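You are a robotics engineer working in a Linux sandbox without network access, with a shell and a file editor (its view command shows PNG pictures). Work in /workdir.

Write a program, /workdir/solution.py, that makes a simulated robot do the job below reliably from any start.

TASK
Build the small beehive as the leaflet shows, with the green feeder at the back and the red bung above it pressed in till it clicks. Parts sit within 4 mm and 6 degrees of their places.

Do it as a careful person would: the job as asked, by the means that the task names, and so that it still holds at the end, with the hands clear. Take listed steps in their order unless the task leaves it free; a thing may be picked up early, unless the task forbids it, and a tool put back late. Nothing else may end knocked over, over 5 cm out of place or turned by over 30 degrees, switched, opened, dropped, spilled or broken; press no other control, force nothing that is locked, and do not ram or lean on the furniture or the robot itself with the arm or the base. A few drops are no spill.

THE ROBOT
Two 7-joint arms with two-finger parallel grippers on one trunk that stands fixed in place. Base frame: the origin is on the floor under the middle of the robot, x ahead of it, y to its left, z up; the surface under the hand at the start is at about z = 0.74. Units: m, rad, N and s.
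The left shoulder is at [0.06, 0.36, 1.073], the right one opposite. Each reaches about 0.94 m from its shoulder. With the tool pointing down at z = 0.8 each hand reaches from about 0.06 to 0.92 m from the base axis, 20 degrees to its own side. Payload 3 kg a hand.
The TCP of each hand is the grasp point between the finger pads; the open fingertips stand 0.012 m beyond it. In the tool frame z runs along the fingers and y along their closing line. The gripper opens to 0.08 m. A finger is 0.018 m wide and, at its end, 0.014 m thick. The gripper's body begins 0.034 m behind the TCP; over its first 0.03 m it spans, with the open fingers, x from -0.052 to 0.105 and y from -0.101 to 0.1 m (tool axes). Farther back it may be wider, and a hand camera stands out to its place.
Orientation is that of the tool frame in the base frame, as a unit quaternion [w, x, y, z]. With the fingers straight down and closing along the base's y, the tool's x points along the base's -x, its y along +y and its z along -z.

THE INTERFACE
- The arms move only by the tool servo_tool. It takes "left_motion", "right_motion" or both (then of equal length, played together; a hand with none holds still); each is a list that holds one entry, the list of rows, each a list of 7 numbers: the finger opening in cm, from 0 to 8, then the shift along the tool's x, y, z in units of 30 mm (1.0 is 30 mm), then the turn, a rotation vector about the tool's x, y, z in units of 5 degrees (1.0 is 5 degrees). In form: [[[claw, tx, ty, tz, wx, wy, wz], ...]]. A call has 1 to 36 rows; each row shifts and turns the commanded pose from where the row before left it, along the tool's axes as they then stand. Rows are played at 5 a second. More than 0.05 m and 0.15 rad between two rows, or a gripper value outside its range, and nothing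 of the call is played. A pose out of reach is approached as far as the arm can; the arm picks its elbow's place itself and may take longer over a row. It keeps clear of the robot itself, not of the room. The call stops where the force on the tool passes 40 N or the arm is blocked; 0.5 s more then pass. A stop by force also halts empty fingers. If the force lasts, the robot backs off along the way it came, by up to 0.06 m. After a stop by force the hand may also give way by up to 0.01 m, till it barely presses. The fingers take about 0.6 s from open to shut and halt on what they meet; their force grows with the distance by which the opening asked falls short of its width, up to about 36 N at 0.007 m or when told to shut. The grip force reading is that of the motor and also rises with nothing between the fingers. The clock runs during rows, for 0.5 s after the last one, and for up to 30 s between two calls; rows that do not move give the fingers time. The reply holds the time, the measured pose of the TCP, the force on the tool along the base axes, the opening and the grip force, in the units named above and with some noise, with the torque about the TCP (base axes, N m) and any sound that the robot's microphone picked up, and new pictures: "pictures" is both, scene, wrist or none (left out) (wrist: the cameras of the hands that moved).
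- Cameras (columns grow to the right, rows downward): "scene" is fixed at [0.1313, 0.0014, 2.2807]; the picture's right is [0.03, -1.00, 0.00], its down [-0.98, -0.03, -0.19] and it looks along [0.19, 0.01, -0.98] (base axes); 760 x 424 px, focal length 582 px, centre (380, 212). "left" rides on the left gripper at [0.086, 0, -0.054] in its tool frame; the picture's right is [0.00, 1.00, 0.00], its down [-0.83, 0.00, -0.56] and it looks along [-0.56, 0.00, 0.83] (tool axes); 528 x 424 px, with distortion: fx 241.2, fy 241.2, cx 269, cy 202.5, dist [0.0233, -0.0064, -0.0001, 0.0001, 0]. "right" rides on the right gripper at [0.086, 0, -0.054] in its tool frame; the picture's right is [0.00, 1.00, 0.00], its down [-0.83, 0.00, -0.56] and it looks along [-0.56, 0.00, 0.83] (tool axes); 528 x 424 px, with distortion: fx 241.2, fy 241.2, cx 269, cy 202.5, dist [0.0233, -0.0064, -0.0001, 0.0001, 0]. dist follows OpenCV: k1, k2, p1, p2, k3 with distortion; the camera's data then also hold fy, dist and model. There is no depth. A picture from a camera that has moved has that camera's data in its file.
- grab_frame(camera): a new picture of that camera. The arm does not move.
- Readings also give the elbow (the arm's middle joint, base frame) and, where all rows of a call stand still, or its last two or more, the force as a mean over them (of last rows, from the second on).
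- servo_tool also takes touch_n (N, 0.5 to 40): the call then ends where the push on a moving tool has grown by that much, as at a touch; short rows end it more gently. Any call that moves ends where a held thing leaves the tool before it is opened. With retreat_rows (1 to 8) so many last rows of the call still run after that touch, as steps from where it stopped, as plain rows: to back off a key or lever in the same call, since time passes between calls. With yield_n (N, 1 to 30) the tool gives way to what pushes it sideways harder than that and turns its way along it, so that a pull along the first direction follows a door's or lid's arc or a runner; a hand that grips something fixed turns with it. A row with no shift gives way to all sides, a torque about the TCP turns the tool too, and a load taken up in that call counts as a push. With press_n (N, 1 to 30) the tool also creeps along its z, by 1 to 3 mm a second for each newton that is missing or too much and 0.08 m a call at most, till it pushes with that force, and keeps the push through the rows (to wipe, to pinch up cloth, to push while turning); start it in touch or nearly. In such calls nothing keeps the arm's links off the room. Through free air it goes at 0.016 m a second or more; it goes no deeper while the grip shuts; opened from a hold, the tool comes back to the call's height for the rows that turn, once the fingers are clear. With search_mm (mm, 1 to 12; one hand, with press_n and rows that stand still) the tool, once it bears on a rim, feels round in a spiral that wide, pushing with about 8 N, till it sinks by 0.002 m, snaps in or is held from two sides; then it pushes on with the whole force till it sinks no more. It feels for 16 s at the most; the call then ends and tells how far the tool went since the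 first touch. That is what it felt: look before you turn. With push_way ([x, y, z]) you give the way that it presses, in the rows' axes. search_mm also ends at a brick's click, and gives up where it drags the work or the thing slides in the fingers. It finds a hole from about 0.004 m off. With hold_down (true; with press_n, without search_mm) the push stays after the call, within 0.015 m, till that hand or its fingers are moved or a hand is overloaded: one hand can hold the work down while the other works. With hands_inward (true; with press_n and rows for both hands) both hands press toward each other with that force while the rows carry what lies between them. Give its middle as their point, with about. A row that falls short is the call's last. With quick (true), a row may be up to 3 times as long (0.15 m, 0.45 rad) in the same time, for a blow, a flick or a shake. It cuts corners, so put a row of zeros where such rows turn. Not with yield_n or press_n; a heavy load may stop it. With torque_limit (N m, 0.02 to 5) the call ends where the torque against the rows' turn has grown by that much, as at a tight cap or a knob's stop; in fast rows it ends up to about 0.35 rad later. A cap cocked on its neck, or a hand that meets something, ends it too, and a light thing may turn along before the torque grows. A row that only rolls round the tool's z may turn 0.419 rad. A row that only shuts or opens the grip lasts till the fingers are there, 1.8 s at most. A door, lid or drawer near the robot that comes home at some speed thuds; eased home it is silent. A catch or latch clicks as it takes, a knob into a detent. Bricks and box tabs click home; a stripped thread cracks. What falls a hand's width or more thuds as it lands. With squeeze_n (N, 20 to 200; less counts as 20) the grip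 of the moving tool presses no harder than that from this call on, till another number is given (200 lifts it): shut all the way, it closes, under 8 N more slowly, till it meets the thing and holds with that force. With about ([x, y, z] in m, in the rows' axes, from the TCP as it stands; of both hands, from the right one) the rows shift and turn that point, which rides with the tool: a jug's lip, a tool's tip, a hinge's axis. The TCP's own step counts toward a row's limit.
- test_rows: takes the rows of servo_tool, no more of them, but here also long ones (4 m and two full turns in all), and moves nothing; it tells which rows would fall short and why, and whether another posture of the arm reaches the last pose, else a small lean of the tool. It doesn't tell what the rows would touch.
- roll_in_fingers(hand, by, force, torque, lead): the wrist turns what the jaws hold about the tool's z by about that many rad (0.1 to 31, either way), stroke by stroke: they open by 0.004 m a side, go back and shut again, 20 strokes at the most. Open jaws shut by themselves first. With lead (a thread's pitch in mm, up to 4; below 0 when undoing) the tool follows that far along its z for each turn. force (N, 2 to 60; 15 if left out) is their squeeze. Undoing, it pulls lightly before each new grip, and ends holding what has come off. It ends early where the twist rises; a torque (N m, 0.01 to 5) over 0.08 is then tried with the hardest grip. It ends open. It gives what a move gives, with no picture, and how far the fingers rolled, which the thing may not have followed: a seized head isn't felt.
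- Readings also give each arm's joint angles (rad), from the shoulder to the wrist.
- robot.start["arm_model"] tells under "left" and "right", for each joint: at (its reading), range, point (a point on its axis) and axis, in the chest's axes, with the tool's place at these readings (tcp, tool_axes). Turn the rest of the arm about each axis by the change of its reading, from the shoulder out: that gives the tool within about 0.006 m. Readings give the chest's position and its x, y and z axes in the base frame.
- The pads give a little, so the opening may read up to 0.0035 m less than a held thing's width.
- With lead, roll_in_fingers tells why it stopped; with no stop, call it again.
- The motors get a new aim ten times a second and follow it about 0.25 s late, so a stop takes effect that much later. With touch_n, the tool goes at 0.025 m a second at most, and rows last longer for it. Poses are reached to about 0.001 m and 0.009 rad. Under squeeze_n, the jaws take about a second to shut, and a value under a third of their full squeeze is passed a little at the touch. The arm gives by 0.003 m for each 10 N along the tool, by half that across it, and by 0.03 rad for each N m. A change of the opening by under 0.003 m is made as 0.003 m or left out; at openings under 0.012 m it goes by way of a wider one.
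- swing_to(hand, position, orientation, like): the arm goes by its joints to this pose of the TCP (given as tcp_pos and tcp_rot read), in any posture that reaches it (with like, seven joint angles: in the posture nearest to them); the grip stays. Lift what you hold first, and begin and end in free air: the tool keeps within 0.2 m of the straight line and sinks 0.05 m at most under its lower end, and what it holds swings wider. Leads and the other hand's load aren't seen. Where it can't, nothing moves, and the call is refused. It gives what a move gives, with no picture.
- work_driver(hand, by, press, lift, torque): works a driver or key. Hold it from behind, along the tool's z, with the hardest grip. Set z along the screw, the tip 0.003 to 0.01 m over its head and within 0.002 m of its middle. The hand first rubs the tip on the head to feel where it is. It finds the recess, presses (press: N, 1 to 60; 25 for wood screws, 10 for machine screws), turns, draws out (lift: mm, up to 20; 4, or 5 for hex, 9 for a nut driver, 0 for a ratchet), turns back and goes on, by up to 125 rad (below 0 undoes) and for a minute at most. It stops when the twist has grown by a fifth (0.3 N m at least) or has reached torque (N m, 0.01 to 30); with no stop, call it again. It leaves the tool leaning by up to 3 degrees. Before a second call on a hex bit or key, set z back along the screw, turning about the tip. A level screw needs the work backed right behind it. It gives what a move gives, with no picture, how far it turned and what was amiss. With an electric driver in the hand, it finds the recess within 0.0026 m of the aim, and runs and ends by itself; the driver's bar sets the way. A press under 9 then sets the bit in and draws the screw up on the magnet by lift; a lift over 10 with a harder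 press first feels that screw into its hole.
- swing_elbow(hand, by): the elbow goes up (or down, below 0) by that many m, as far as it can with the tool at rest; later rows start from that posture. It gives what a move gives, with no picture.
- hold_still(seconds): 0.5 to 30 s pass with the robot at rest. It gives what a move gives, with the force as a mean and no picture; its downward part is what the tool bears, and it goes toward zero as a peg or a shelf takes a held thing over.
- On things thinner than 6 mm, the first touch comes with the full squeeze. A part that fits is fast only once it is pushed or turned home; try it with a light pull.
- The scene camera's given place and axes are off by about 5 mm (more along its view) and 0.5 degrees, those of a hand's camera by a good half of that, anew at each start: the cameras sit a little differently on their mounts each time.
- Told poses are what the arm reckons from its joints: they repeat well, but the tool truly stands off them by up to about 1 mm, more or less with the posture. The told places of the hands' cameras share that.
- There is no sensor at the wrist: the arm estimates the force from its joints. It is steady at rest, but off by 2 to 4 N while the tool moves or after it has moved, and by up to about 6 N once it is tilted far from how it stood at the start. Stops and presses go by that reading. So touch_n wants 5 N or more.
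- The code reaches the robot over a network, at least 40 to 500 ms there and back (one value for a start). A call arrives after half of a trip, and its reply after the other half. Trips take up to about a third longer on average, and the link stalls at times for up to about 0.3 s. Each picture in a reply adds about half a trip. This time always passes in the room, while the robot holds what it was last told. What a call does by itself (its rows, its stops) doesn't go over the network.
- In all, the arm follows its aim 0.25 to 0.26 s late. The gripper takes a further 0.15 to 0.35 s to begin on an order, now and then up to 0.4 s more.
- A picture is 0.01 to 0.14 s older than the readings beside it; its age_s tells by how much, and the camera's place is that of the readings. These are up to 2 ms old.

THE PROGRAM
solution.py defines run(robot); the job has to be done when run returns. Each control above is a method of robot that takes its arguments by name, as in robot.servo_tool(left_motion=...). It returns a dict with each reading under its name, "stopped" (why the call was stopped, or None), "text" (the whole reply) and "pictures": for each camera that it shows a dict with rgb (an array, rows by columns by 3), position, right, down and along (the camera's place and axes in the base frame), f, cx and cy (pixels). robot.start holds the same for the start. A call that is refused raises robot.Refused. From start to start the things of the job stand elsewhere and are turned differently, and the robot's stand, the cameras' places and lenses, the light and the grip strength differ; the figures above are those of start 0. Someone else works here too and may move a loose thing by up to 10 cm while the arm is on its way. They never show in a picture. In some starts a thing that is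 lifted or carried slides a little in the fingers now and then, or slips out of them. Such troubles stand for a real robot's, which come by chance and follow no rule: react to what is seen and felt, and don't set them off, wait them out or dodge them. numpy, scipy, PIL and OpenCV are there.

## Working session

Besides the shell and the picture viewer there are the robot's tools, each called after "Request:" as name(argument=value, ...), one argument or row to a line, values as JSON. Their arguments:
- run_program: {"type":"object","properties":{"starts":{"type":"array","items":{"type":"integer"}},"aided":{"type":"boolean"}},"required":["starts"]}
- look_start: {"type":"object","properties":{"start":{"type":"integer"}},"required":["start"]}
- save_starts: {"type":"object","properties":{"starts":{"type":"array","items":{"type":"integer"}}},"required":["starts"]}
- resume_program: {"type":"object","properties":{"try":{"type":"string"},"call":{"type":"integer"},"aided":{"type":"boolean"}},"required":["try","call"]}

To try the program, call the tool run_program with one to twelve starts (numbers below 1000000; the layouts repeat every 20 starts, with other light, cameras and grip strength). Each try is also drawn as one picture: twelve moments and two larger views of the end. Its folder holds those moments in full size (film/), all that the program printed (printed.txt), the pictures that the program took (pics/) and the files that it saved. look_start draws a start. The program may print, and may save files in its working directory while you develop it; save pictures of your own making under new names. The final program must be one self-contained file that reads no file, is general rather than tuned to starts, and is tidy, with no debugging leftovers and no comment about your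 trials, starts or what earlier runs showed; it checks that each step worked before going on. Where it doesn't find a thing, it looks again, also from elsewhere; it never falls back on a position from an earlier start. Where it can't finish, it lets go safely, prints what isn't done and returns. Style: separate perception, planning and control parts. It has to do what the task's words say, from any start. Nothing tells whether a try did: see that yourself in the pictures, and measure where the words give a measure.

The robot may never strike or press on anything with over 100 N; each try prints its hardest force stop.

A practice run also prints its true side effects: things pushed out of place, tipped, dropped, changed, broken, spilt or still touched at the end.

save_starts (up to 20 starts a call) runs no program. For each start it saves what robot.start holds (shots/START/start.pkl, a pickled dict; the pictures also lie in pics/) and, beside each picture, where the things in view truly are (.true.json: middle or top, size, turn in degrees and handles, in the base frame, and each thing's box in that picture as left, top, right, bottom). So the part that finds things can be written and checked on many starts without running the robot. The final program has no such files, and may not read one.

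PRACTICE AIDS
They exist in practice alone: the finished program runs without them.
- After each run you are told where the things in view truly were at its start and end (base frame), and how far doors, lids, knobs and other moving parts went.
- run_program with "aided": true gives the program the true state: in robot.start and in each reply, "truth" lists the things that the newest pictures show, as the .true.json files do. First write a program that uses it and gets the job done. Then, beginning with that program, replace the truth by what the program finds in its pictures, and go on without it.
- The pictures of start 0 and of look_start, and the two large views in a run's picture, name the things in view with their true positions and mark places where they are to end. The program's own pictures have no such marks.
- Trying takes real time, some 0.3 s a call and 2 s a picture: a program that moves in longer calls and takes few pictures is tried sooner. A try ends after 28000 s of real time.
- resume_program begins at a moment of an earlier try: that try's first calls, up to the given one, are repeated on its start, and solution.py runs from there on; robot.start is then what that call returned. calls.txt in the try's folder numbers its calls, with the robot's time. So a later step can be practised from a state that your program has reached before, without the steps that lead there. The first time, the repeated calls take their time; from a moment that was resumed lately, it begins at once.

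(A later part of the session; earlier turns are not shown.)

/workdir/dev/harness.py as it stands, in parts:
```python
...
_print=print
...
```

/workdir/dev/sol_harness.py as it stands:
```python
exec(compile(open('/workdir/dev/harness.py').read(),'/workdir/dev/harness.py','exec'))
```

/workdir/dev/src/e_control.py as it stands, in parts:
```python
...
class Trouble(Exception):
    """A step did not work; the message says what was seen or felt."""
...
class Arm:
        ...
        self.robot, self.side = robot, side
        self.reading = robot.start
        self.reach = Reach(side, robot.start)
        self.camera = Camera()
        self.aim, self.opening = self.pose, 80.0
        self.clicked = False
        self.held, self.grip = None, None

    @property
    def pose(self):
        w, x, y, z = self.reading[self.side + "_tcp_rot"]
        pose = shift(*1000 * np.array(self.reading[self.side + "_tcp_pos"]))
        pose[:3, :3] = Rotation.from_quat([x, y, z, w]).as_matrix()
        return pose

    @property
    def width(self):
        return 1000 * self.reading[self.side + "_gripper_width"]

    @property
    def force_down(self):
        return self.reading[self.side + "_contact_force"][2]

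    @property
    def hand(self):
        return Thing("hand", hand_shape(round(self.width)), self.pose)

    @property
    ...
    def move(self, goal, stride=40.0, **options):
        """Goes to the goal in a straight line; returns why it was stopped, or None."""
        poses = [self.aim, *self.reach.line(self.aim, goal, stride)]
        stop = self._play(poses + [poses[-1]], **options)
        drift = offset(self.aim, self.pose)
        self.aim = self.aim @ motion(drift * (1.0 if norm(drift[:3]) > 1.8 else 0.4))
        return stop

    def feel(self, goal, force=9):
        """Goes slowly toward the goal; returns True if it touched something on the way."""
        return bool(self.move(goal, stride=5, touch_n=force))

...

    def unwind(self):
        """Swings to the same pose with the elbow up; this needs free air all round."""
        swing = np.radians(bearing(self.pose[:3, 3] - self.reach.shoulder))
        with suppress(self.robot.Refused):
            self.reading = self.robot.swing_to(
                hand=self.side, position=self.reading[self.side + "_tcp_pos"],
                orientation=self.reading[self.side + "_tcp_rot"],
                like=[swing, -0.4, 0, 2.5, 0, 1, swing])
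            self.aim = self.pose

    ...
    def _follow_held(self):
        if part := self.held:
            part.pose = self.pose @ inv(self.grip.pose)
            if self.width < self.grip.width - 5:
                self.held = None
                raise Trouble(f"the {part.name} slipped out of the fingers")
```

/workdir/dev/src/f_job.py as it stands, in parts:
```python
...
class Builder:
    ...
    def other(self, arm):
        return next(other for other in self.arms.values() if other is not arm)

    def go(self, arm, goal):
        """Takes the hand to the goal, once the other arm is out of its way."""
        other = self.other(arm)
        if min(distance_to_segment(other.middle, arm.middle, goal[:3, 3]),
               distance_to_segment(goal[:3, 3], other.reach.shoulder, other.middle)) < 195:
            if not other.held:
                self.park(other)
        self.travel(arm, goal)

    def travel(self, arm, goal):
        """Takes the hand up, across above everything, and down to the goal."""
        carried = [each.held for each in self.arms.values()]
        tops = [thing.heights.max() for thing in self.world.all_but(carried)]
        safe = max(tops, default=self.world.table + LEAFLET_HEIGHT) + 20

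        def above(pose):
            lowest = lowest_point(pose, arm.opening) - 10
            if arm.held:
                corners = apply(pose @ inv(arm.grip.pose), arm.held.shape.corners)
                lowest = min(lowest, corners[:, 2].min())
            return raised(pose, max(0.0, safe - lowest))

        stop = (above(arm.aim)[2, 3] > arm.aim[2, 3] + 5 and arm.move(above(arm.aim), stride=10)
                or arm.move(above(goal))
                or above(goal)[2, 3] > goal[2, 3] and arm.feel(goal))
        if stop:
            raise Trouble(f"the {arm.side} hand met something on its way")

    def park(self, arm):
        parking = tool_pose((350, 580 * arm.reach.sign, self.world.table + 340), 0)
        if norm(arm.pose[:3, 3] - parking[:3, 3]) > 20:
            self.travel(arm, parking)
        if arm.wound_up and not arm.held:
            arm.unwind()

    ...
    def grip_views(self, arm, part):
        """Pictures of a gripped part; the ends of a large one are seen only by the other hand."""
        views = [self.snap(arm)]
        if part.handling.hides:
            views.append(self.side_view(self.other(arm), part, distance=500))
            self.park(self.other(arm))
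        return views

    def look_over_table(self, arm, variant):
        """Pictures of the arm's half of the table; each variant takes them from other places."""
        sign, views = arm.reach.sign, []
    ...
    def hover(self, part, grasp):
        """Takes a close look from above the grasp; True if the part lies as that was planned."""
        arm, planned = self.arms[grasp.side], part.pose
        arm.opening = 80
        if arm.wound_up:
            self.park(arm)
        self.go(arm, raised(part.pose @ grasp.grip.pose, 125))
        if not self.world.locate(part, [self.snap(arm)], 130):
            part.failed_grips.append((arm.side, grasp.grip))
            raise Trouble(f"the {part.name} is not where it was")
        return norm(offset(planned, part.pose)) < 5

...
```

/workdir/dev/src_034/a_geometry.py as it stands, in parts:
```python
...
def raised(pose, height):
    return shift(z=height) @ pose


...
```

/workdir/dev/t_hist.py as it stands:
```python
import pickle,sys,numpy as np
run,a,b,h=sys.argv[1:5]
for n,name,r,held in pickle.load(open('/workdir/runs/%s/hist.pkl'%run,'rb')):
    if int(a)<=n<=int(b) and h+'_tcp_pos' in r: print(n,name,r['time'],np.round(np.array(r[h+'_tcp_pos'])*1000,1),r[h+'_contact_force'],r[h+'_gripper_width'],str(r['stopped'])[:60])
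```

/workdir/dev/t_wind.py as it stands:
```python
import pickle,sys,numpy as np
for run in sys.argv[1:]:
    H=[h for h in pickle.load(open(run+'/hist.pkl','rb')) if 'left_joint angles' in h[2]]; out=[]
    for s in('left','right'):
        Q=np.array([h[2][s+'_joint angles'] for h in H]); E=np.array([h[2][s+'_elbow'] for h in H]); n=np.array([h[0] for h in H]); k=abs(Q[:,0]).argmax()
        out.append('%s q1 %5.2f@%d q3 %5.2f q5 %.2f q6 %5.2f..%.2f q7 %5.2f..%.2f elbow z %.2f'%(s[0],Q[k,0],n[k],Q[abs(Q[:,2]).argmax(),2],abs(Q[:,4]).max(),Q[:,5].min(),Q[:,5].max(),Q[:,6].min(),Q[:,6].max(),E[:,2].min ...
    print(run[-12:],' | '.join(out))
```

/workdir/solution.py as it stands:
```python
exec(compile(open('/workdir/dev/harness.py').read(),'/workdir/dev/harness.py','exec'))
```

```bash
cd /workdir/dev; cat > resume.py <<'E'
def _run(robot):
    r=robot.r.hold_still(seconds=0.5)
    def show(tag,r): _print(tag,r['time'],r['right_tcp_pos'],r['right_joint angles'],r['right_elbow'],r['right_gripper_width'],r['stopped'])
    show('start',r)
    for by in (0.3,0.05):
        try:
            r=robot.r.swing_elbow(hand='right',by=by); show('elbow %.2f'%by,r); _print(r['text'][:200].replace('\n',' | '))
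        except robot.Refused as e: _print('refused',e)
E
cp sol_harness.py ../solution.py; sed -n 355,375p ../runs/035_start216/calls.txt | cut -c1-150
```

```text
355 906.5 s servo_tool
356 908.3 s servo_tool
357 909.8 s servo_tool
358 910.2 s grab_frame
359 910.9 s grab_frame
360 916.2 s servo_tool
361 920.3 s servo_tool
362 920.7 s grab_frame
363 922.7 s servo_tool
364 923.8 s servo_tool
365 929.1 s servo_tool
366 931.2 s servo_tool
367 933.3 s servo_tool
368 934.4 s servo_tool
369 934.8 s grab_frame
370 937.4 s servo_tool
371 942.0 s servo_tool
372 945.5 s servo_tool
373 947.6 s servo_tool
374 948.0 s grab_frame
375 950.4 s servo_tool
```

Request:
resume_program(
  try="runs/035_start216",
  call=357,
)

```text
start 216: the program ran to its end; ended at 915 s after 3 calls; force stops 0; side effects: none; picture: runs/036_start216/film.png
truly, at the start (base frame, m): hive floor middle [0.649, 0.029, 0.767], turned -90.0 degrees; entrance block middle [0.575, 0.454, 0.748], turned 178.0 degrees; hive body middle [0.8, 0.286, 0.796], turned 100.0 degrees; comb frame middle [0.562, 0.286, 0.793], turned -4.0 degrees; comb frame middle [0.559, 0.252, 0.793], turned -4.0 degrees; comb frame middle [0.554, 0.185, 0.793], turned -4.0 degrees; comb frame middle [0.552, 0.151, 0.793], turned -4.0 degrees; frame feeder middle [0.557, 0.219, 0.793], turned -4.0 degrees; crown board middle [0.498, -0.188, 0.751], turned 3.0 degrees; queen cage middle [0.501, -0.324, 0.767], turned 37.0 degrees; hive roof middle [0.744, -0.233, 0.782], turned 177.0 degrees; feed bung middle [0.499, -0.395, 0.75], turned -97.0 degrees; frame stand middle [0.557, 0.219, 0.789], turned -4.0 degrees; cage block middle [0.57, -0.325, 0.755], turned -90.0 degrees; leaflet middle [0.972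, -0.286, 0.873], turned -95.0 degrees
truly, at the end (base frame, m): hive floor middle [0.649, 0.029, 0.767], turned -90.0 degrees; entrance block middle [0.573, 0.028, 0.776], turned 90.0 degrees; hive body middle [0.667, 0.028, 0.84], turned 90.0 degrees; comb frame middle [0.702, 0.028, 0.844], turned -90.0 degrees; comb frame middle [0.668, 0.029, 0.844], turned 90.0 degrees; comb frame middle [0.633, 0.028, 0.844], turned -90.0 degrees; comb frame middle [0.599, 0.028, 0.844], turned -90.0 degrees; frame feeder middle [0.735, 0.029, 0.844], turned -90.0 degrees; crown board middle [0.668, 0.029, 0.9], turned -90.0 degrees; hive roof middle [0.744, -0.233, 0.782], turned 177.0 degrees; frame stand middle [0.56, 0.256, 0.789], turned -3.0 degrees
start 911.2 [0.6664, 0.0284, 1.0257] [1.175, 0.789, -0.909, 1.311, 0.614, 1.332, 0.272] [0.22, -0.1451, 1.2601] 0.0796 None
elbow 0.30 913.0 [0.6664, 0.0279, 1.0259] [0.89, 0.634, -0.445, 1.33, 0.269, 1.243, 0.436] [0.2429, -0.1909, 1.284] 0.0796 None
time: 913.0 | left_tcp_pos: [0.5851, 0.2094, 1.1032] | left_tcp_rot: [0.085, 0.57, 0.815, -0.06] | left_contact_force: [0.9, 1.9, 0.6] | left_ft_torque: [-0.28, 0.0, -0.05] | left_gripper_width: 0.08 | left_gripp
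elbow 0.05 914.5 [0.6663, 0.0283, 1.0263] [0.681, 0.593, -0.152, 1.335, 0.089, 1.223, 0.527] [0.258, -0.216, 1.2892] 0.0796 None
time: 914.5 | left_tcp_pos: [0.5851, 0.2097, 1.1031] | left_tcp_rot: [0.085, 0.57, 0.815, -0.06] | left_contact_force: [0.7, 1.9, 0.8] | left_ft_torque: [-0.37, -0.06, -0.06] | left_gripper_width: 0.08 | left_gri
```

```bash
cd /workdir/dev; cat > resume.py <<'E'
def _run(robot):
    r=robot.r.hold_still(seconds=0.5)
    def show(tag,r): _print(tag,r['time'],r['right_tcp_pos'],r['right_joint angles'],r['right_elbow'],r['right_gripper_width'],r['stopped'])
    show('start',r)
    for by in (0.3,0.3,0.3,0.3,0.3):
        try:
            r=robot.r.swing_elbow(hand='right',by=by); show('elbow %.2f'%by,r)
        except robot.Refused as e: _print('refused',e); break
    _print(r['text'][-300:])
E
```

```text
(no output)
```

Request:
resume_program(
  try="runs/035_start216",
  call=360,
)

```text
start 216: the program ran to its end; ended at 925 s after 6 calls; force stops 0; side effects: none; picture: runs/037_start216/film.png
truly, at the start (base frame, m): hive floor middle [0.649, 0.029, 0.767], turned -90.0 degrees; entrance block middle [0.575, 0.454, 0.748], turned 178.0 degrees; hive body middle [0.8, 0.286, 0.796], turned 100.0 degrees; comb frame middle [0.562, 0.286, 0.793], turned -4.0 degrees; comb frame middle [0.559, 0.252, 0.793], turned -4.0 degrees; comb frame middle [0.554, 0.185, 0.793], turned -4.0 degrees; comb frame middle [0.552, 0.151, 0.793], turned -4.0 degrees; frame feeder middle [0.557, 0.219, 0.793], turned -4.0 degrees; crown board middle [0.498, -0.188, 0.751], turned 3.0 degrees; queen cage middle [0.501, -0.324, 0.767], turned 37.0 degrees; hive roof middle [0.744, -0.233, 0.782], turned 177.0 degrees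; feed bung middle [0.499, -0.395, 0.75], turned -97.0 degrees; frame stand middle [0.557, 0.219, 0.789], turned -4.0 degrees; cage block middle [0.57, -0.325, 0.755], turned -90.0 degrees; leaflet middle [0.972, -0.286, 0.873], turned -95.0 degrees
truly, at the end (base frame, m): hive floor middle [0.649, 0.029, 0.767], turned -90.0 degrees; entrance block middle [0.573, 0.028, 0.776], turned 90.0 degrees; hive body middle [0.667, 0.028, 0.84], turned 90.0 degrees; comb frame middle [0.668, 0.029, 0.844], turned 90.0 degrees; crown board middle [0.668, 0.029, 0.9], turned -90.0 degrees; queen cage middle [0.501, -0.324, 0.767], turned 37.0 degrees; hive roof middle [0.744, -0.233, 0.782], turned 177.0 degrees; feed bung middle [0.499, -0.395, 0.75], turned -97.0 degrees; cage block middle [0.57, -0.325, 0.755], turned -90.0 degrees; frame stand middle [0.56, 0.256, 0.789], turned -3.0 degrees
start 917.6 [0.4994, -0.3953, 0.9576] [1.058, -0.499, -1.248, 2.627, -0.531, 0.628, -0.536] [0.065, -0.5101, 1.3631] 0.0796 None
elbow 0.30 919.7 [0.4995, -0.395, 0.9574] [0.412, -0.215, -0.538, 2.651, 0.101, 0.552, -0.99] [0.0791, -0.3981, 1.3969] 0.0796 None
elbow 0.30 920.9 [0.4994, -0.3953, 0.9573] [0.414, -0.215, -0.539, 2.651, 0.099, 0.552, -0.99] [0.0791, -0.3981, 1.3969] 0.0796 None
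elbow 0.30 922.1 [0.4994, -0.3953, 0.9573] [0.414, -0.215, -0.539, 2.651, 0.099, 0.552, -0.99] [0.0791, -0.3981, 1.3969] 0.0796 None
elbow 0.30 923.3 [0.4994, -0.3953, 0.9573] [0.414, -0.215, -0.539, 2.651, 0.099, 0.552, -0.99] [0.0791, -0.3981, 1.3969] 0.0796 None
elbow 0.30 924.6 [0.4994, -0.3953, 0.9573] [0.414, -0.215, -0.539, 2.651, 0.099, 0.552, -0.99] [0.0791, -0.3981, 1.3969] 0.0796 None
t_gripper_force: 0.1
right_joint angles: [0.414, -0.215, -0.539, 2.651, 0.099, 0.552, -0.99]
right_elbow: [0.0791, -0.3981, 1.3969]
right hand out of reach, approached as far as the arm can: row 1
chest position: [-0.0001, -0.0, 1.0729]
chest axes: [[1.0, 0.0, 0.0], [0.0, 1.0, 0.0], [0.0, 0.0, 1.0]]
```

Request:
resume_program(
  try="runs/035_start216",
  call=372,
)

```text
start 216: the program ran to its end; ended at 953 s after 6 calls; force stops 0; side effects: mh bung is still touched; picture: runs/038_start216/film.png
truly, at the start (base frame, m): hive floor middle [0.649, 0.029, 0.767], turned -90.0 degrees; entrance block middle [0.575, 0.454, 0.748], turned 178.0 degrees; hive body middle [0.8, 0.286, 0.796], turned 100.0 degrees; comb frame middle [0.562, 0.286, 0.793], turned -4.0 degrees; comb frame middle [0.559, 0.252, 0.793], turned -4.0 degrees; comb frame middle [0.554, 0.185, 0.793], turned -4.0 degrees; comb frame middle [0.552, 0.151, 0.793], turned -4.0 degrees; frame feeder middle [0.557, 0.219, 0.793], turned -4.0 degrees; crown board middle [0.498, -0.188, 0.751], turned 3.0 degrees; queen cage middle [0.501, -0.324, 0.767], turned 37.0 degrees; hive roof middle [0.744, -0.233, 0.782], turned 177.0 degrees; feed bung middle [0.499, -0.395, 0.75], turned -97.0 degrees; frame stand middle [0.557, 0.219, 0.789], turned -4.0 degrees; cage block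 middle [0.57, -0.325, 0.755], turned -90.0 degrees; leaflet middle [0.972, -0.286, 0.873], turned -95.0 degrees
truly, at the end (base frame, m): hive floor middle [0.649, 0.029, 0.767], turned -90.0 degrees; entrance block middle [0.573, 0.028, 0.776], turned 90.0 degrees; hive body middle [0.667, 0.028, 0.84], turned 90.0 degrees; comb frame middle [0.702, 0.028, 0.844], turned -90.0 degrees; comb frame middle [0.668, 0.029, 0.844], turned 90.0 degrees; frame feeder middle [0.735, 0.029, 0.844], turned -90.0 degrees; crown board middle [0.668, 0.029, 0.9], turned -90.0 degrees; queen cage middle [0.501, -0.324, 0.767], turned 37.0 degrees; hive roof middle [0.744, -0.233, 0.782], turned 177.0 degrees; feed bung middle [0.736, -0.001, 0.945], turned -111.0 degrees; frame stand middle [0.56, 0.256, 0.789], turned -3.0 degrees; leaflet middle [0.972, -0.286, 0.873], turned -95.0 degrees; cage block middle [0.57, -0.325, 0.755], turned -90.0 degrees
start 946.9 [0.7352, -0.0003, 0.9566] [2.857, -1.166, -1.873, 1.351, -1.196, 1.194, 0.461] [0.3701, -0.3691, 1.175] 0.0262 None
elbow 0.30 948.2 [0.7352, -0.0003, 0.9565] [2.857, -1.166, -1.873, 1.351, -1.196, 1.194, 0.461] [0.3701, -0.3691, 1.175] 0.026 None
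elbow 0.30 949.4 [0.7352, -0.0003, 0.9566] [2.857, -1.166, -1.873, 1.351, -1.196, 1.194, 0.461] [0.3701, -0.3691, 1.175] 0.026 None
elbow 0.30 950.6 [0.7352, -0.0003, 0.9565] [2.857, -1.166, -1.873, 1.351, -1.196, 1.194, 0.461] [0.3701, -0.3691, 1.175] 0.026 None
elbow 0.30 951.8 [0.7352, -0.0003, 0.9566] [2.857, -1.166, -1.873, 1.351, -1.196, 1.194, 0.461] [0.3701, -0.3691, 1.175] 0.026 None
elbow 0.30 953.0 [0.7352, -0.0003, 0.9565] [2.857, -1.166, -1.873, 1.351, -1.196, 1.194, 0.461] [0.3701, -0.3691, 1.175] 0.026 None
_gripper_force: 38.1
right_joint angles: [2.857, -1.166, -1.873, 1.351, -1.196, 1.194, 0.461]
right_elbow: [0.3701, -0.3691, 1.175]
right hand out of reach, approached as far as the arm can: row 1
chest position: [-0.0001, -0.0, 1.0729]
chest axes: [[1.0, 0.0, 0.0], [0.0, 1.0, 0.0], [0.0, 0.0, 1.0]]
```

```bash
cd /workdir/dev; rm resume.py; python - <<'E'
import re
p='src/e_control.py'; s=open(p).read()
old=s[s.index('    @property\n    def wound_up'):s.index('    def unwind')]
new='''    def raise_elbow(self):
        """Brings the elbow back up; left to itself, it drifts aside and winds the shoulder up."""
        for _ in range(2):
            if abs(self.joints[2]) > 0.45:
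                with suppress(self.robot.Refused):
                    self.reading = self.robot.swing_elbow(hand=self.side, by=0.3)
                self._follow_held()

'''
s=s.replace(old,new)
s=s.replace('''    @property
    def hand(self):
''','''    @property
    def joints(self):
        return self.reading[self.side + "_joint angles"]

    @property
    def wound_up(self):
        """Whether the shoulder's two turning joints have drifted toward their limits."""
        return max(abs(self.joints[0]), abs(self.joints[2])) > 1.7

    @property
    def hand(self):
''')
open(p,'w').write(s)
p='src/f_job.py'; s=open(p).read()
old=s[s.index('        stop = (above(arm.aim)'):s.index('    def park(')]
new='''        stop = (above(arm.aim)[2, 3] > arm.aim[2, 3] + 5 and arm.move(above(arm.aim), stride=10)
                or arm.move(above(goal)))
        if not stop:
            arm.raise_elbow()
        if stop or above(goal)[2, 3] > goal[2, 3] and arm.feel(goal):
            raise Trouble(f"the {arm.side} hand met something on its way")

'''
s=s.replace(old,new)
s=s.replace('''        if arm.wound_up:
            self.park(arm)
        self.go(arm, raised(part.pose @ grasp''','''        self.go(arm, raised(part.pose @ grasp''')
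s=s.replace('''        other = self.other(arm)
        if min(distance_to_segment''','''        other = self.other(arm)
        if arm.wound_up and not arm.held:
            self.park(arm)
        if min(distance_to_segment''')
s=s.replace('''        self.park(self.other(arm))
        arm.opening = 80
        turned, pitch''','''        self.park(self.other(arm))
        arm.opening = 80
        if arm.wound_up:
            self.park(arm)
        turned, pitch''')
open(p,'w').write(s)
E
diff src_034/f_job.py src/f_job.py; cat faults.py | head -20
```

```text
13c13,15
<     ATTEMPTS = 8
---
>     # Turn and pitch of the views round a place, for a first look and for two further ones.
>     ROUNDS = ((0, -5), (50, -22), (-50, -12))
>     ATTEMPTS = 10
38c40
<                     self.find(part)
---
>                     self.find(part, variant=(attempt - 1) % len(self.ROUNDS))
51a54,55
>         if arm.wound_up and not arm.held:
>             self.park(arm)
72,74c76,79
<                 or arm.move(above(goal))
<                 or above(goal)[2, 3] > goal[2, 3] and arm.feel(goal))
<         if stop:
---
>                 or arm.move(above(goal)))
>         if not stop:
>             arm.raise_elbow()
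>         if stop or above(goal)[2, 3] > goal[2, 3] and arm.feel(goal):
116c121
<     def look_over_table(self, arm, variant=0):
---
>     def look_over_table(self, arm, variant):
128,129c133,134
<     def look_round(self, arm, place):
<         """Pictures of a place from three sides."""
---
>     def look_round(self, arm, place, variant):
>         """Pictures of a place from three sides; each variant takes them from other places."""
133,134c138,142
<         outward = bearing(target - arm.reach.shoulder) - 45 * arm.reach.sign
<         return [self.view_of(arm, target, 360, -5, outward + by) for by in (-110, 0, 110)]
---
>         if arm.wound_up:
>             self.park(arm)
>         turned, pitch = self.ROUNDS[variant]
>         outward = bearing(target - arm.reach.shoulder) - 45 * arm.reach.sign + turned
>         return [self.view_of(arm, target, 360, pitch, outward + by) for by in (-110, 0, 110)]
151c159
<     def find(self, thing):
---
>     def find(self, thing, variant=0):
155c163
<         views = self.look_round(nearest, thing.middle)
---
>         views = self.look_round(nearest, thing.middle, variant)
157c165
<             views += [view for arm in free for view in self.look_over_table(arm)]
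---
>             views += [view for arm in free for view in self.look_over_table(arm, variant)]
182c190
<         for _ in range(3):
---
>         for variant in range(3):
187c195
<             self.find(self.floor)
---
>             self.find(self.floor, variant)
197,198d204
<         if arm.wound_up:
<             self.park(arm)
# practice only: opens the fingers in mid-carry, to practise finding and picking up dropped parts
DROPS=[] and [[0,3,8],[1,4,9],[2,7,10],[5,6,0],[3,8,9],[2,4,1]]   # indices into Builder.parts
def fault(proxy,k):
    b=B[0]
    if not DROPS or not b: return None
    if not FAULT:
        seed=int(abs(sum(proxy.start['left_tcp_pos'])+3*sum(proxy.start['right_tcp_pos']))*1e4)+SEED
        FAULT['rng']=np.random.default_rng(seed); FAULT['todo']=[b.parts[i] for i in DROPS[FAULT['rng'].integers(len(DROPS))]]
        NOTE('FAULTS',[p.name for p in FAULT['todo']])
    side='left' if 'left_motion' in k else 'right'; arm=b.arms[side]; rows=k[side+'_motion'][0]
    if arm.held not in FAULT['todo'] or 'touch_n' in k: return None
    if norm(np.sum(rows,axis=0)[1:3])*30<80 or len(rows)<4: return None
    FAULT['todo'].remove(arm.held); at=int(FAULT['rng'].integers(0,len(rows)-1))
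    new=[list(r) for r in rows[:at+2]]+[[0.]*7 for _ in range(2)]
    for r in new[at:]: r[0]=(arm.grip.width+14)/10
    new+=[[0.]*7 for _ in range(5)]
    r=dict(proxy.r.servo_tool(**{side+'_motion':[new[:36]]},pictures='none')); r['stopped']='INJECTED drop at row %d of %d'%(at,len(rows))
    return r
SEED=5
```

Request:
run_program(
  starts=[220,221,224,236,237],
  aided=true,
)

```text
start 220: the program ran to its end; ended at 730 s after 391 calls; force stops 1, the hardest at 40 N; side effects: none; picture: runs/039_start220/film.png
truly, at the start (base frame, m): hive floor middle [0.643, 0.138, 0.767], turned 83.0 degrees; entrance block middle [0.482, 0.519, 0.748], turned -113.0 degrees; hive body middle [0.636, 0.357, 0.796], turned -86.0 degrees; comb frame middle [0.404, 0.339, 0.793], turned 5.0 degrees; comb frame middle [0.407, 0.305, 0.793], turned 5.0 degrees; comb frame middle [0.413, 0.237, 0.793], turned 5.0 degrees; comb frame middle [0.416, 0.204, 0.793], turned 5.0 degrees; frame feeder middle [0.41, 0.271, 0.793], turned 5.0 degrees; crown board middle [0.329, 0.014, 0.751], turned -178.0 degrees; queen cage middle [0.329, -0.127, 0.767], turned 173.0 degrees; hive roof middle [0.555, -0.09, 0.782], turned -74.0 degrees; feed bung middle [0.335, -0.319, 0.75], turned -135.0 degrees; frame stand middle [0.41, 0.271, 0.789], turned 5.0 degrees; cage block middle [0.42, -0.275, 0.755], turned -90.0 degrees
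truly, at the end (base frame, m): hive floor middle [0.643, 0.138, 0.767], turned 83.0 degrees; hive body middle [0.627, 0.14, 0.84], turned -97.0 degrees; hive roof middle [0.628, 0.14, 0.924], turned 83.0 degrees; frame stand middle [0.41, 0.271, 0.789], turned 5.0 degrees
Trouble: could not take the entrance block: the fingers closed to 0 mm.
The hive is built.

start 221: the program ran to its end; ended at 658 s after 364 calls; force stops 0; side effects: none; picture: runs/039_start221/film.png
truly, at the start (base frame, m): hive floor middle [0.703, 0.128, 0.767], turned 90.0 degrees; entrance block middle [0.563, 0.558, 0.748], turned 143.0 degrees; hive body middle [0.717, 0.342, 0.796], turned -81.0 degrees; comb frame middle [0.436, 0.415, 0.793], turned -10.0 degrees; comb frame middle [0.43, 0.382, 0.793], turned -10.0 degrees; comb frame middle [0.419, 0.315, 0.793], turned -10.0 degrees; comb frame middle [0.413, 0.281, 0.793], turned -10.0 degrees; frame feeder middle [0.424, 0.348, 0.793], turned -10.0 degrees; crown board middle [0.418, -0.109, 0.751], turned -10.0 degrees; queen cage middle [0.546, -0.382, 0.767], turned 124.0 degrees; hive roof middle [0.644, -0.09, 0.782], turned 81.0 degrees; feed bung middle [0.387, -0.307, 0.75], turned 168.0 degrees; frame stand middle [0.424, 0.348, 0.789], turned -10.0 degrees; cage block middle [0.47, -0.275, 0.755], turned -90.0 degrees
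truly, at the end (base frame, m): hive floor middle [0.703, 0.128, 0.767], turned 90.0 degrees; hive body middle [0.686, 0.128, 0.84], turned -90.0 degrees; hive roof middle [0.687, 0.127, 0.924], turned 90.0 degrees; frame stand middle [0.424, 0.348, 0.789], turned -10.0 degrees
The hive is built.

start 224: the program ran to its end; ended at 879 s after 414 calls; force stops 0; side effects: none; picture: runs/039_start224/film.png
truly, at the start (base frame, m): hive floor middle [0.437, 0.038, 0.767], turned -88.0 degrees; entrance block middle [0.388, 0.414, 0.748], turned 14.0 degrees; hive body middle [0.712, 0.213, 0.796], turned -121.0 degrees; comb frame middle [0.38, 0.324, 0.793], turned -20.0 degrees; comb frame middle [0.368, 0.292, 0.793], turned -20.0 degrees; comb frame middle [0.345, 0.228, 0.793], turned -20.0 degrees; comb frame middle [0.334, 0.196, 0.793], turned -20.0 degrees; frame feeder middle [0.357, 0.26, 0.793], turned -20.0 degrees; crown board middle [0.322, -0.165, 0.751], turned 0.0 degrees; queen cage middle [0.293, -0.35, 0.767], turned 104.0 degrees; hive roof middle [0.532, -0.222, 0.782], turned 20.0 degrees; feed bung middle [0.313, -0.401, 0.75], turned 158.0 degrees; leaflet middle [0.804, -0.164, 0.873], turned -91.0 degrees; frame stand middle [0.357, 0.26, 0.789], turned -20.0 degrees; cage block middle [0.37, -0.325, 0.755], turned -90.0 degrees
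truly, at the end (base frame, m): hive floor middle [0.437, 0.038, 0.767], turned -88.0 degrees; entrance block middle [0.36, 0.035, 0.776], turned -88.0 degrees; hive body middle [0.455, 0.038, 0.84], turned -88.0 degrees; hive roof middle [0.456, 0.038, 0.924], turned 92.0 degrees; cage block middle [0.37, -0.325, 0.755], turned -90.0 degrees; frame stand middle [0.356, 0.26, 0.789], turned -20.0 degrees
Trouble: the comb frame slipped out of the fingers.
Trouble: could not take the roof: the hand met something on its way.
The hive is built.

start 236: the program ran to its end; ended at 623 s after 352 calls; force stops 0; side effects: none; picture: runs/039_start236/film.png
truly, at the start (base frame, m): hive floor middle [0.649, 0.029, 0.767], turned -90.0 degrees; entrance block middle [0.575, 0.454, 0.748], turned 178.0 degrees; hive body middle [0.8, 0.286, 0.796], turned 100.0 degrees; comb frame middle [0.562, 0.286, 0.793], turned -4.0 degrees; comb frame middle [0.559, 0.252, 0.793], turned -4.0 degrees; comb frame middle [0.554, 0.185, 0.793], turned -4.0 degrees; comb frame middle [0.552, 0.151, 0.793], turned -4.0 degrees; frame feeder middle [0.557, 0.219, 0.793], turned -4.0 degrees; crown board middle [0.498, -0.188, 0.751], turned 3.0 degrees; queen cage middle [0.501, -0.324, 0.767], turned 37.0 degrees; hive roof middle [0.744, -0.233, 0.782], turned 177.0 degrees; feed bung middle [0.499, -0.395, 0.75], turned -97.0 degrees; frame stand middle [0.557, 0.219, 0.789], turned -4.0 degrees; cage block middle [0.57, -0.325, 0.755], turned -90.0 degrees; leaflet middle [0.972, -0.286, 0.873], turned -95.0 degrees
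truly, at the end (base frame, m): hive floor middle [0.649, 0.029, 0.767], turned -90.0 degrees; entrance block middle [0.573, 0.028, 0.776], turned 90.0 degrees; hive body middle [0.667, 0.028, 0.84], turned 90.0 degrees; hive roof middle [0.668, 0.028, 0.924], turned 90.0 degrees
The hive is built.

start 237: the program ran to its end; ended at 710 s after 375 calls; force stops 0; side effects: none; picture: runs/039_start237/film.png
truly, at the start (base frame, m): hive floor middle [0.647, 0.135, 0.767], turned 90.0 degrees; entrance block middle [0.487, 0.547, 0.748], turned -171.0 degrees; hive body middle [0.812, 0.361, 0.796], turned 95.0 degrees; comb frame middle [0.504, 0.417, 0.793], turned 11.0 degrees; comb frame middle [0.511, 0.384, 0.793], turned 11.0 degrees; comb frame middle [0.524, 0.317, 0.793], turned 11.0 degrees; comb frame middle [0.53, 0.284, 0.793], turned 11.0 degrees; frame feeder middle [0.517, 0.35, 0.793], turned 11.0 degrees; crown board middle [0.473, -0.059, 0.751], turned -4.0 degrees; queen cage middle [0.581, -0.345, 0.767], turned 12.0 degrees; hive roof middle [0.683, -0.172, 0.782], turned 169.0 degrees; feed bung middle [0.433, -0.243, 0.75], turned -93.0 degrees; frame stand middle [0.517, 0.35, 0.789], turned 11.0 degrees; cage block middle [0.52, -0.225, 0.755], turned -90.0 degrees; leaflet middle [0.947, -0.155, 0.873], turned -90.0 degrees
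truly, at the end (base frame, m): hive floor middle [0.647, 0.135, 0.767], turned 90.0 degrees; hive body middle [0.631, 0.135, 0.84], turned 90.0 degrees; hive roof middle [0.631, 0.136, 0.924], turned -90.0 degrees; frame stand middle [0.517, 0.35, 0.789], turned 11.0 degrees
Trouble: could not take the crown board: the fingers closed to 0 mm.
The hive is built.
```

```bash
cd /workdir/dev; python t_wind.py ../runs/039* | cut -c1-200; python grade.py ../runs/039* | cut -c1-220; grep -E "stop|PRINT|swing|short" ../runs/039_start220/log.txt | cut -c1-220 | head -20; grep -E "stop|PRINT|swing|short" ../runs/039_start224/log.txt | cut -c1-220 | head -20; grep -c swing_elbow ../runs/039*/calls.txt
```

```text
039_start220 l q1  0.95@295 q3 -0.72 q5 0.63 q6  0.22..1.59 q7 -2.84..1.26 elbow z 1.17 | r q1  0.60@96 q3 -0.68 q5 0.47 q6  0.13..1.59 q7 -1.69..0.93 elbow z 1.24
039_start221 l q1  0.89@232 q3 -0.68 q5 0.48 q6  0.28..1.59 q7 -1.70..0.92 elbow z 1.16 | r q1  0.74@271 q3 -0.63 q5 0.94 q6  0.23..1.59 q7 -2.78..0.93 elbow z 1.22
039_start224 l q1  1.27@260 q3  0.76 q5 0.74 q6  0.11..1.59 q7 -2.71..1.13 elbow z 1.17 | r q1  0.78@238 q3 -0.59 q5 0.69 q6  0.37..1.71 q7 -2.75..1.33 elbow z 1.22
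039_start236 l q1  0.65@195 q3 -0.51 q5 0.57 q6  0.36..1.59 q7 -1.69..0.93 elbow z 1.22 | r q1  0.79@341 q3 -0.76 q5 1.26 q6  0.22..1.59 q7 -1.96..0.92 elbow z 1.22
039_start237 l q1  0.86@217 q3 -0.57 q5 1.73 q6  0.06..1.59 q7 -1.80..1.96 elbow z 1.20 | r q1  0.91@243 q3  1.01 q5 0.39 q6  0.11..1.59 q7 -2.75..1.20 elbow z 1.22
../runs/039_start220 0.7 1.4 1.0 1.1 1.8 0.6 0.9 1.9 1.7 1.9 2.4 floor moved [0. 0.]
       2    5   short ['right hand out of reach, approached as far as the arm can: row 1']
      35   67   short ['right hand out of reach, approached as far as the arm can: row 1']
      37   93   short ['left hand out of reach, approached as far as the arm can: row 1']
      38   94   short ['left hand out of reach, approached as far as the arm can: row 1']
      49  110 PRINT Trouble: could not take the entrance block: the fingers closed to 0 mm.
      52  116   short ['left hand out of reach, approached as far as the arm can: row 1']
      53  117   short ['left hand out of reach, approached as far as the arm can: row 1']
      99  203   short ['right hand out of reach, approached as far as the arm can: row 1']
     189  364   stop left stopped in row 7 (left hand): the force on the tool passed its limit at 40 N (the readings are from after the stop) [0.627, 0.1402, 0.8938] [-0.1, -0.7, 0.7] []
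     257  487   short ['left hand out of reach, approached as far as the arm can: row 1']
     258  488   short ['left hand out of reach, approached as far as the arm can: row 1']
     390  726   short ['left hand out of reach, approached as far as the arm can: row 1']
     retries: {'comb frame @163': 4}
../runs/039_start221 0.5 0.5 1.8 1.8 0.5 0.5 1.1 1.8 2.0 1.7 1.8 floor moved [0. 0.]
       2    5   short ['right hand out of reach, approached as far as the arm can: row 1']
      20   37   short ['left hand out of reach, approached as far as the arm can: row 1']
     117  225   short ['left hand out of reach, approached as far as the arm can: row 1']
     269  490   short ['left hand out of reach, approached as far as the arm can: row 1']
     285  519   short ['right hand out of reach, approached as far as the arm can: row 1']
     363  654   short ['left hand out of reach, approached as far as the arm can: row 1']
     retries: {'comb frame @140': 2, 'comb frame @171': 2}
../runs/039_start224 0.6 0.8 2.5 1.7 1.7 1.5 1.9 2.4 2.4 2.7([2.1 1.8 0. ] y0 t0) 1.6 floor moved [0. 0.]
      34   73   short ['right hand out of reach, approached as far as the arm can: row 1']
     170  353   stop left stopped in row 4 (left hand): the held thing left the tool [0.3686, 0.2919, 0.8961] [0.5, 1.1, -0.6] []
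     170  353 PRINT Trouble: the comb frame slipped out of the fingers.
     174  365   short ['left hand out of reach, approached as far as the arm can: row 1']
     179  376   short ['left hand out of reach, approached as far as the arm can: row 1']
     373  782 PRINT Trouble: could not take the roof: the hand met something on its way.
     414  878   short ['right hand out of reach, approached as far as the arm can: row 1']
     retries: {'entrance block @48': 2}
../runs/039_start236 1.1 1.1 2.1 1.5 1.5 1.5 1.8 2.1 1.7 1.2 1.8 floor moved [0. 0.]
      33   63   short ['right hand out of reach, approached as far as the arm can: row 1']
     215  393   short ['left hand out of reach, approached as far as the arm can: row 1']
     352  623   short ['right hand out of reach, approached as far as the arm can: row 1']
     retries: {'comb frame @161': 2}
../runs/039_start237 0.5 1.5 1.1 0.5 0.5 0.5 1.1 1.1 0.8 1.1 1.8 floor moved [0. 0.]
      35   67   short ['right hand out of reach, approached as far as the arm can: row 1']
     202  390   short ['left hand out of reach, approached as far as the arm can: row 1']
     228  435 PRINT Trouble: could not take the crown board: the fingers closed to 0 mm.
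     231  444   short ['left hand out of reach, approached as far as the arm can: row 1']
     233  449   short ['right hand out of reach, approached as far as the arm can: row 1']
     234  451   short ['right hand out of reach, approached as far as the arm can: row 1']
     328  620   short ['left hand out of reach, approached as far as the arm can: row 1']
     retries: {}
  2    5   short ['right hand out of reach, approached as far as the arm can: row 1']
 35   67   short ['right hand out of reach, approached as far as the arm can: row 1']
 37   93   short ['left hand out of reach, approached as far as the arm can: row 1']
 38   94   short ['left hand out of reach, approached as far as the arm can: row 1']
 49  110 PRINT Trouble: could not take the entrance block: the fingers closed to 0 mm.
 52  116   short ['left hand out of reach, approached as far as the arm can: row 1']
 53  117   short ['left hand out of reach, approached as far as the arm can: row 1']
 99  203   short ['right hand out of reach, approached as far as the arm can: row 1']
189  364   stop left stopped in row 7 (left hand): the force on the tool passed its limit at 40 N (the readings are from after the stop) [0.627, 0.1402, 0.8938] [-0.1, -0.7, 0.7] []
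257  487   short ['left hand out of reach, approached as far as the arm can: row 1']
258  488   short ['left hand out of reach, approached as far as the arm can: row 1']
323  603   stop left None [0.5635, 0.1795, 0.9214] [-3.9, 2.8, 19.2] ['heard: snap']
388  720 PRINT The hive is built.
390  726   short ['left hand out of reach, approached as far as the arm can: row 1']
 34   73   short ['right hand out of reach, approached as far as the arm can: row 1']
170  353   stop left stopped in row 4 (left hand): the held thing left the tool [0.3686, 0.2919, 0.8961] [0.5, 1.1, -0.6] []
170  353 PRINT Trouble: the comb frame slipped out of the fingers.
174  365   short ['left hand out of reach, approached as far as the arm can: row 1']
179  376   short ['left hand out of reach, approached as far as the arm can: row 1']
327  690   stop left None [0.5244, 0.0097, 0.9218] [-3.2, 5.3, 21.8] ['heard: snap']
373  782 PRINT Trouble: could not take the roof: the hand met something on its way.
411  868 PRINT The hive is built.
414  878   short ['right hand out of reach, approached as far as the arm can: row 1']
../runs/039_start220/calls.txt:10
../runs/039_start221/calls.txt:6
../runs/039_start224/calls.txt:4
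../runs/039_start236/calls.txt:3
../runs/039_start237/calls.txt:6
```

```bash
cd /workdir/dev; awk '$1>=160 && $1<=200' ../runs/039_start220/log.txt | cut -c1-200; echo; awk '$1>=362 && $1<=392' ../runs/039_start224/log.txt | cut -c1-200; python t_hist.py 039_start220 172 196 left | cut -c1-200
```

```text
163  314 hive floor 0.74 [ 0.2 -0.1 -0.3 -0.  -0.   0. ] entrance block [718.9 129.6 775.7] 0.6s
163  314 landed comb frame 0.92 [ 0.1 -0.4 -0.1 -0.3  0.2 -0.3] 0.1s
163  314 plan comb frame ('left', 2.0, array([ 0.,  0., 85.]), 0) 0.1s
165  319 locate comb frame True 0.8 [407.6 305.8 793.4] 5.0 1.3s
172  332 held comb frame 0.89 [-0.4  0.2  0.2 -0.  -0.1  0.1] 0.0s
177  342 held comb frame 0.76 [ 1.4 -0.   0.9 -0.   0.  -0. ] 0.0s
177  342 hive floor 0.65 [-0.4 -0.1  0.   0.   0.   0. ] entrance block [719.2 129.3 775.7] 0.4s
179  349   lowered comb frame [ 0.3 -0.2 -5.6 -0.1 -0.   0.1] 0
182  352 held comb frame 0.81 [ 0.1 -0.   0.7  0.  -2.1 -0.1] 0.0s
182  352 hive floor 0.7 [ 0.1 -0.1  0.2 -0.   0.   0.1] entrance block [719.5 129.6 775.9] 0.4s
184  356   lowered comb frame [ 0.6  0.5 -4.7 -0.2 -0.5  0.1] 0
187  360 held comb frame 0.89 [ 0.1  0.   0.7 -0.  -2.2 -0. ] 0.0s
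187  360 hive floor 0.71 [ 0.1 -0.  -0.  -0.  -0.   0. ] entrance block [719.5 129.7 776. ] 0.6s
189  364   stop left stopped in row 7 (left hand): the force on the tool passed its limit at 40 N (the readings are from after the stop) [0.627, 0.1402, 0.8938] [-0.1, -0.7, 0.7] []
189  364   lowered comb frame [ 0.5  0.4 -4.4 -0.  -0.8  0.1] 0
190  364 held comb frame 0.83 [-0.  -0.1  0.5 -0.  -1.6 -0.1] 0.0s
193  367 held comb frame 0.83 [ 0.1  0.   0.3 -0.  -0.3  0.1] 0.0s
193  367 hive floor 0.71 [ 0.1  0.1 -0.   0.  -0.  -0.1] entrance block [719.4 129.7 775.9] 0.5s
195  371   lowered comb frame [ 0.9  0.3 -3.7 -0.1 -0.5  0.1] 0
196  371 held comb frame 0.86 [-0.2  0.2  0.4 -0.  -1.4  0.1] 0.0s

363  761 hive floor 0.82 [-0.9 -0.8 -0.2  0.   0.  -0.2] bung [524.3   9.1 899.2] 0.5s
363  761 plan roof ('right', 0.5, array([ 0.,  0., 81.]), 0) 0.1s
366  767 locate roof True 0.85 [ 533.  -221.9  781.2] 20.4 1.3s
373  782 PRINT Trouble: could not take the roof: the hand met something on its way.
380  800 locate cage block True 0.84 [ 370.3 -325.4  754.7] 0.2 0.1s
380  800 landed roof 0.84 [-350.6  -60.6 -143.    -0.2   -0.1  -71. ] 3.7s
380  800 fallen roof True [ 525.7 -310.6  780.6] 0 6.0s
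380  800 plan roof ('right', 0.6, array([ 0.,  0., 81.]), 0) 0.0s
382  812 hive floor 0.85 [ 0.3  0.1 -0.  -0.   0.  -0. ] bung [524.4   8.8 899.2] 0.5s
382  812 plan roof ('right', 0.6, array([ 0.,  0., 81.]), 0) 0.0s
385  818 locate roof True 0.88 [ 525.3 -310.4  781.3] 20.6 1.0s
173 servo_tool 333.9 [407.  306.1 861.1] [0.6, -0.1, -0.9] 0.0144 None
174 servo_tool 337.7 [ 408.   305.6 1003.4] [0.9, 0.1, -1.1] 0.0139 None
175 servo_tool 341.4 [ 627.2  140.6 1003.1] [0.5, -0.3, -0.6] 0.0139 None
176 servo_tool 342.4 [627.  140.4 998.4] [0.6, 0.0, -0.3] 0.0139 None
178 servo_tool 347.2 [627.3 139.5 915.3] [0.0, -0.4, 1.4] 0.0139 None
179 servo_tool 349.3 [626.3 139.6 893.4] [-1.2, 0.8, 2.0] 0.0139 stopped in row 7 (left hand): the force on the tool changed 
180 servo_tool 351.5 [626.6 139.  925.5] [0.3, 0.2, -2.5] 0.0139 None
181 servo_tool 352.5 [626.7 139.1 925.4] [0.3, 0.3, -2.7] 0.0139 None
183 servo_tool 354.4 [626.6 139.6 916.3] [0.3, 0.8, 0.1] 0.0139 None
184 servo_tool 356.5 [627.1 139.7 893.4] [0.2, -0.4, 0.8] 0.0139 stopped in row 7 (left hand): the force on the tool changed 
185 servo_tool 358.8 [627.  138.9 926.9] [0.9, 0.6, -2.1] 0.0139 None
186 servo_tool 359.8 [627.  139.  926.7] [0.6, 0.2, -1.5] 0.0139 None
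188 servo_tool 361.8 [626.3 140.1 917.2] [0.9, -0.2, 0.6] 0.0139 None
189 servo_tool 363.8 [627.  140.2 893.8] [-0.1, -0.7, 0.7] 0.0139 stopped in row 7 (left hand): the force on the tool passed i
191 servo_tool 366.2 [627.  140.5 927.2] [-0.2, 0.3, -1.0] 0.0139 None
192 servo_tool 367.3 [627.3 138.8 928.1] [0.7, 0.2, -0.3] 0.0139 None
194 servo_tool 369.2 [625.7 138.1 917.9] [0.5, 0.9, 0.1] 0.0139 None
195 servo_tool 371.3 [626.6 138.5 893.9] [0.6, 0.4, 0.3] 0.0139 stopped in row 7 (left hand): the force on the tool changed 
```

```bash
cd /workdir/dev; cat t_held.py | head -40; ls ../runs/039_start220/d | tr '\n' ' ' | cut -c1-1500; grep -n "def measure_grip" -A42 src/c_perception.py
```

```text
"""refit held dumps starting from the true in-hand pose perturbed; compare with truth"""
import sys; _a=sys.argv[1:]; __name__='x'
exec(open('/workdir/dev/dump.py').read())
M={'floor':'hive floor','body':'hive body','feeder':'frame feeder','bung':'feed bung','roof':'hive roof'}
np.set_printoptions(precision=1)
for run in _a:
    H={h[0]:h for h in pickle.load(open(run+'/hist.pkl','rb'))}; seen={}
    for f in sorted(glob.glob(run+'/d/*_held.pkl')):
        n=int(os.path.basename(f)[:3]); w,V,t,d=rebuild(f)
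        if t.pose[2,3]-t.home[2,3]<t.handling.entry*(0.22 if t.handling is FRAME else 1): continue
        seen[t.name]=seen.get(t.name,0)+1
        if t.name in ('body',) or seen[t.name]>(9 if 'comb' in t.name else 3): continue
        T=[x for k in (n-1,n) for x in H[k][2].get('truth',[]) if x['name']==M.get(t.name,t.name)]
        if not T: continue
        c=min((np.array(x['centre'])*1000 for x in T),key=lambda c:norm(c-t.middle)); e0=(t.middle-c)@d['tool'][:3,:3]; t0=time.time()
        if t.handling is FRAME: g=inv(d['tool'])@t.pose; s=np.sign(g[0,0]); g=np.diag([s,-s,-1,1.]); g[:3,3]=0,0,85; t.pose=d['tool']@g
        r=w.measure_held(t,d['tool'],V)
        print(run[-7:],n,t.name[:8],'z%.0f'%(t.pose[2,3]-t.home[2,3]),np.array(r)*100,'old',e0,'new',(t.middle-c)@d['tool'][:3,:3],'tilt %.1f/%d'%(slant(t.pose),min(T,key=lambda x:norm(np.array(x['centre'])*1000-c)).get('tilt',0)),'%.1fs'%(time.time()-t0))
035_state_install.pkl 040_loc.pkl 049_state_find.pkl 058_fallen.pkl 058_landed.pkl 058_loc.pkl 058_state_install.pkl 061_loc.pkl 068_held.pkl 073_held.pkl 073_hive.pkl 076_held.pkl 084_hive.pkl 084_landed.pkl 084_state_install.pkl 086_hive.pkl 088_loc.pkl 099_held.pkl 104_held.pkl 109_held.pkl 116_hive.pkl 116_landed.pkl 116_state_install.pkl 118_loc.pkl 125_held.pkl 130_held.pkl 130_hive.pkl 133_held.pkl 139_hive.pkl 139_landed.pkl 139_state_install.pkl 141_loc.pkl 148_held.pkl 153_held.pkl 153_hive.pkl 156_held.pkl 163_hive.pkl 163_landed.pkl 163_state_install.pkl 165_loc.pkl 172_held.pkl 177_held.pkl 177_hive.pkl 182_held.pkl 182_hive.pkl 187_held.pkl 187_hive.pkl 190_held.pkl 193_held.pkl 193_hive.pkl 196_held.pkl 203_hive.pkl 203_landed.pkl 203_state_install.pkl 206_loc.pkl 213_held.pkl 218_held.pkl 218_hive.pkl 221_held.pkl 229_hive.pkl 229_landed.pkl 229_state_install.pkl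 231_loc.pkl 238_held.pkl 243_held.pkl 243_hive.pkl 246_held.pkl 252_hive.pkl 252_landed.pkl 252_state_install.pkl 254_hive.pkl 260_loc.pkl 270_held.pkl 275_held.pkl 280_held.pkl 287_hive.pkl 287_landed.pkl 287_state_install.pkl 291_loc.pkl 298_held.pkl 303_held.pkl 303_hive.pkl 306_held.pkl 313_hive.pkl 313_landed.pkl 313_state_press.pkl 329_hive.pkl 329_landed.pkl 329_state_install.pkl 332_loc.pkl 339_held.pkl 345_held.pkl 345_hive.pkl 348_held.pkl 356_hive.pkl 356_landed.pkl 356_state_install.pkl 359_hive.pkl 362_loc.pkl 372_held.pkl 377_held.pkl 382_held.pkl 388_hive.pkl 388_landed.pkl 
643:    def measure_grip(self, part, tool, views, slips=(), turns=()):
644-        """Fits the held part, which may have slid down in the fingers; returns its support.
645-
646-        It may also lie further along between them by one of the slips, or have one of the turns.
647-        """
648-        def refine():
649-            freedom = together([part], leeway, tool)
650-            for reach in (4, 2.5):
651-                align(lines, [freedom], reach)
652-            return support(lines)
653-
654-        lengthwise = turn(z=bearing(tool[:2, 1]) - 90)[:3, 0]
655-        guesses = [*(shift(z=-slide) for slide in (0, 3, 5, 7, 9)),
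656-                   *(shift(*slip * lengthwise) for slip in slips),
657-                   *(about(tool, turn(y=angle)) for angle in turns)]
658-        leeway = (0.6, 0.3, 0.5, 0.3, 1.0 if turns else 0.3, 0.3 if part.shape.period else 0.01)
659-        lines = outlines([part], views, self.things)
660-        return best_guess([part], guesses, [part], refine, head_start=0.1)
661-
662-    def confirms_grip(self, part, tool, views):
663-        """Whether the views show the part in the fingers, and not further along between them."""
664-        believed = part.pose
665-        slips = np.r_[-96:-19:4, 20:97:4] if part.shape.period and not part.carrier else ()
666-        shown = self.measure_grip(part, tool, views, slips=slips)
667-        moved, part.pose = norm((part.pose - believed)[:2, 3]), believed
668-        return shown >= 0.4 and moved < 10
669-
670-    def measure_landed(self, part, views, seats, others=()):
671-        """Fits a part that should lie in or hang above one of the seats, or else at other poses.
672-
673-        Returns its support.
674-        """
675-        def possible():
676-            return (any(norm((seat - part.pose)[:3, 3] * (1, 1, 0.3)) < 12 for seat in seats)
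677-                    or not any(map(part.intrudes, self.all_but([part]))))
678-
679-        hang_ups = [(0, 0, 0), (6, 0, 0), (13, 0, 0), (20, 0, 0), (5, 0, 5), (5, 0, -5), (4, 3, 0),
680-                    (4, -3, 0), (10, 0, 9), (10, 0, -9)]
681-        poses = [seat @ about(shift(*part.shape.middle), motion((0, 0, z, x, y, 0)))
682-                 for seat, (z, x, y) in product(seats, hang_ups)]
683-        return self._best_fit([part], [pose @ inv(part.pose) for pose in [*poses, *others]], views,
684-                              lambda: [together([part], [2] * 6, shift(*part.middle))],
685-                              head_start=0.1, possible=possible)
```

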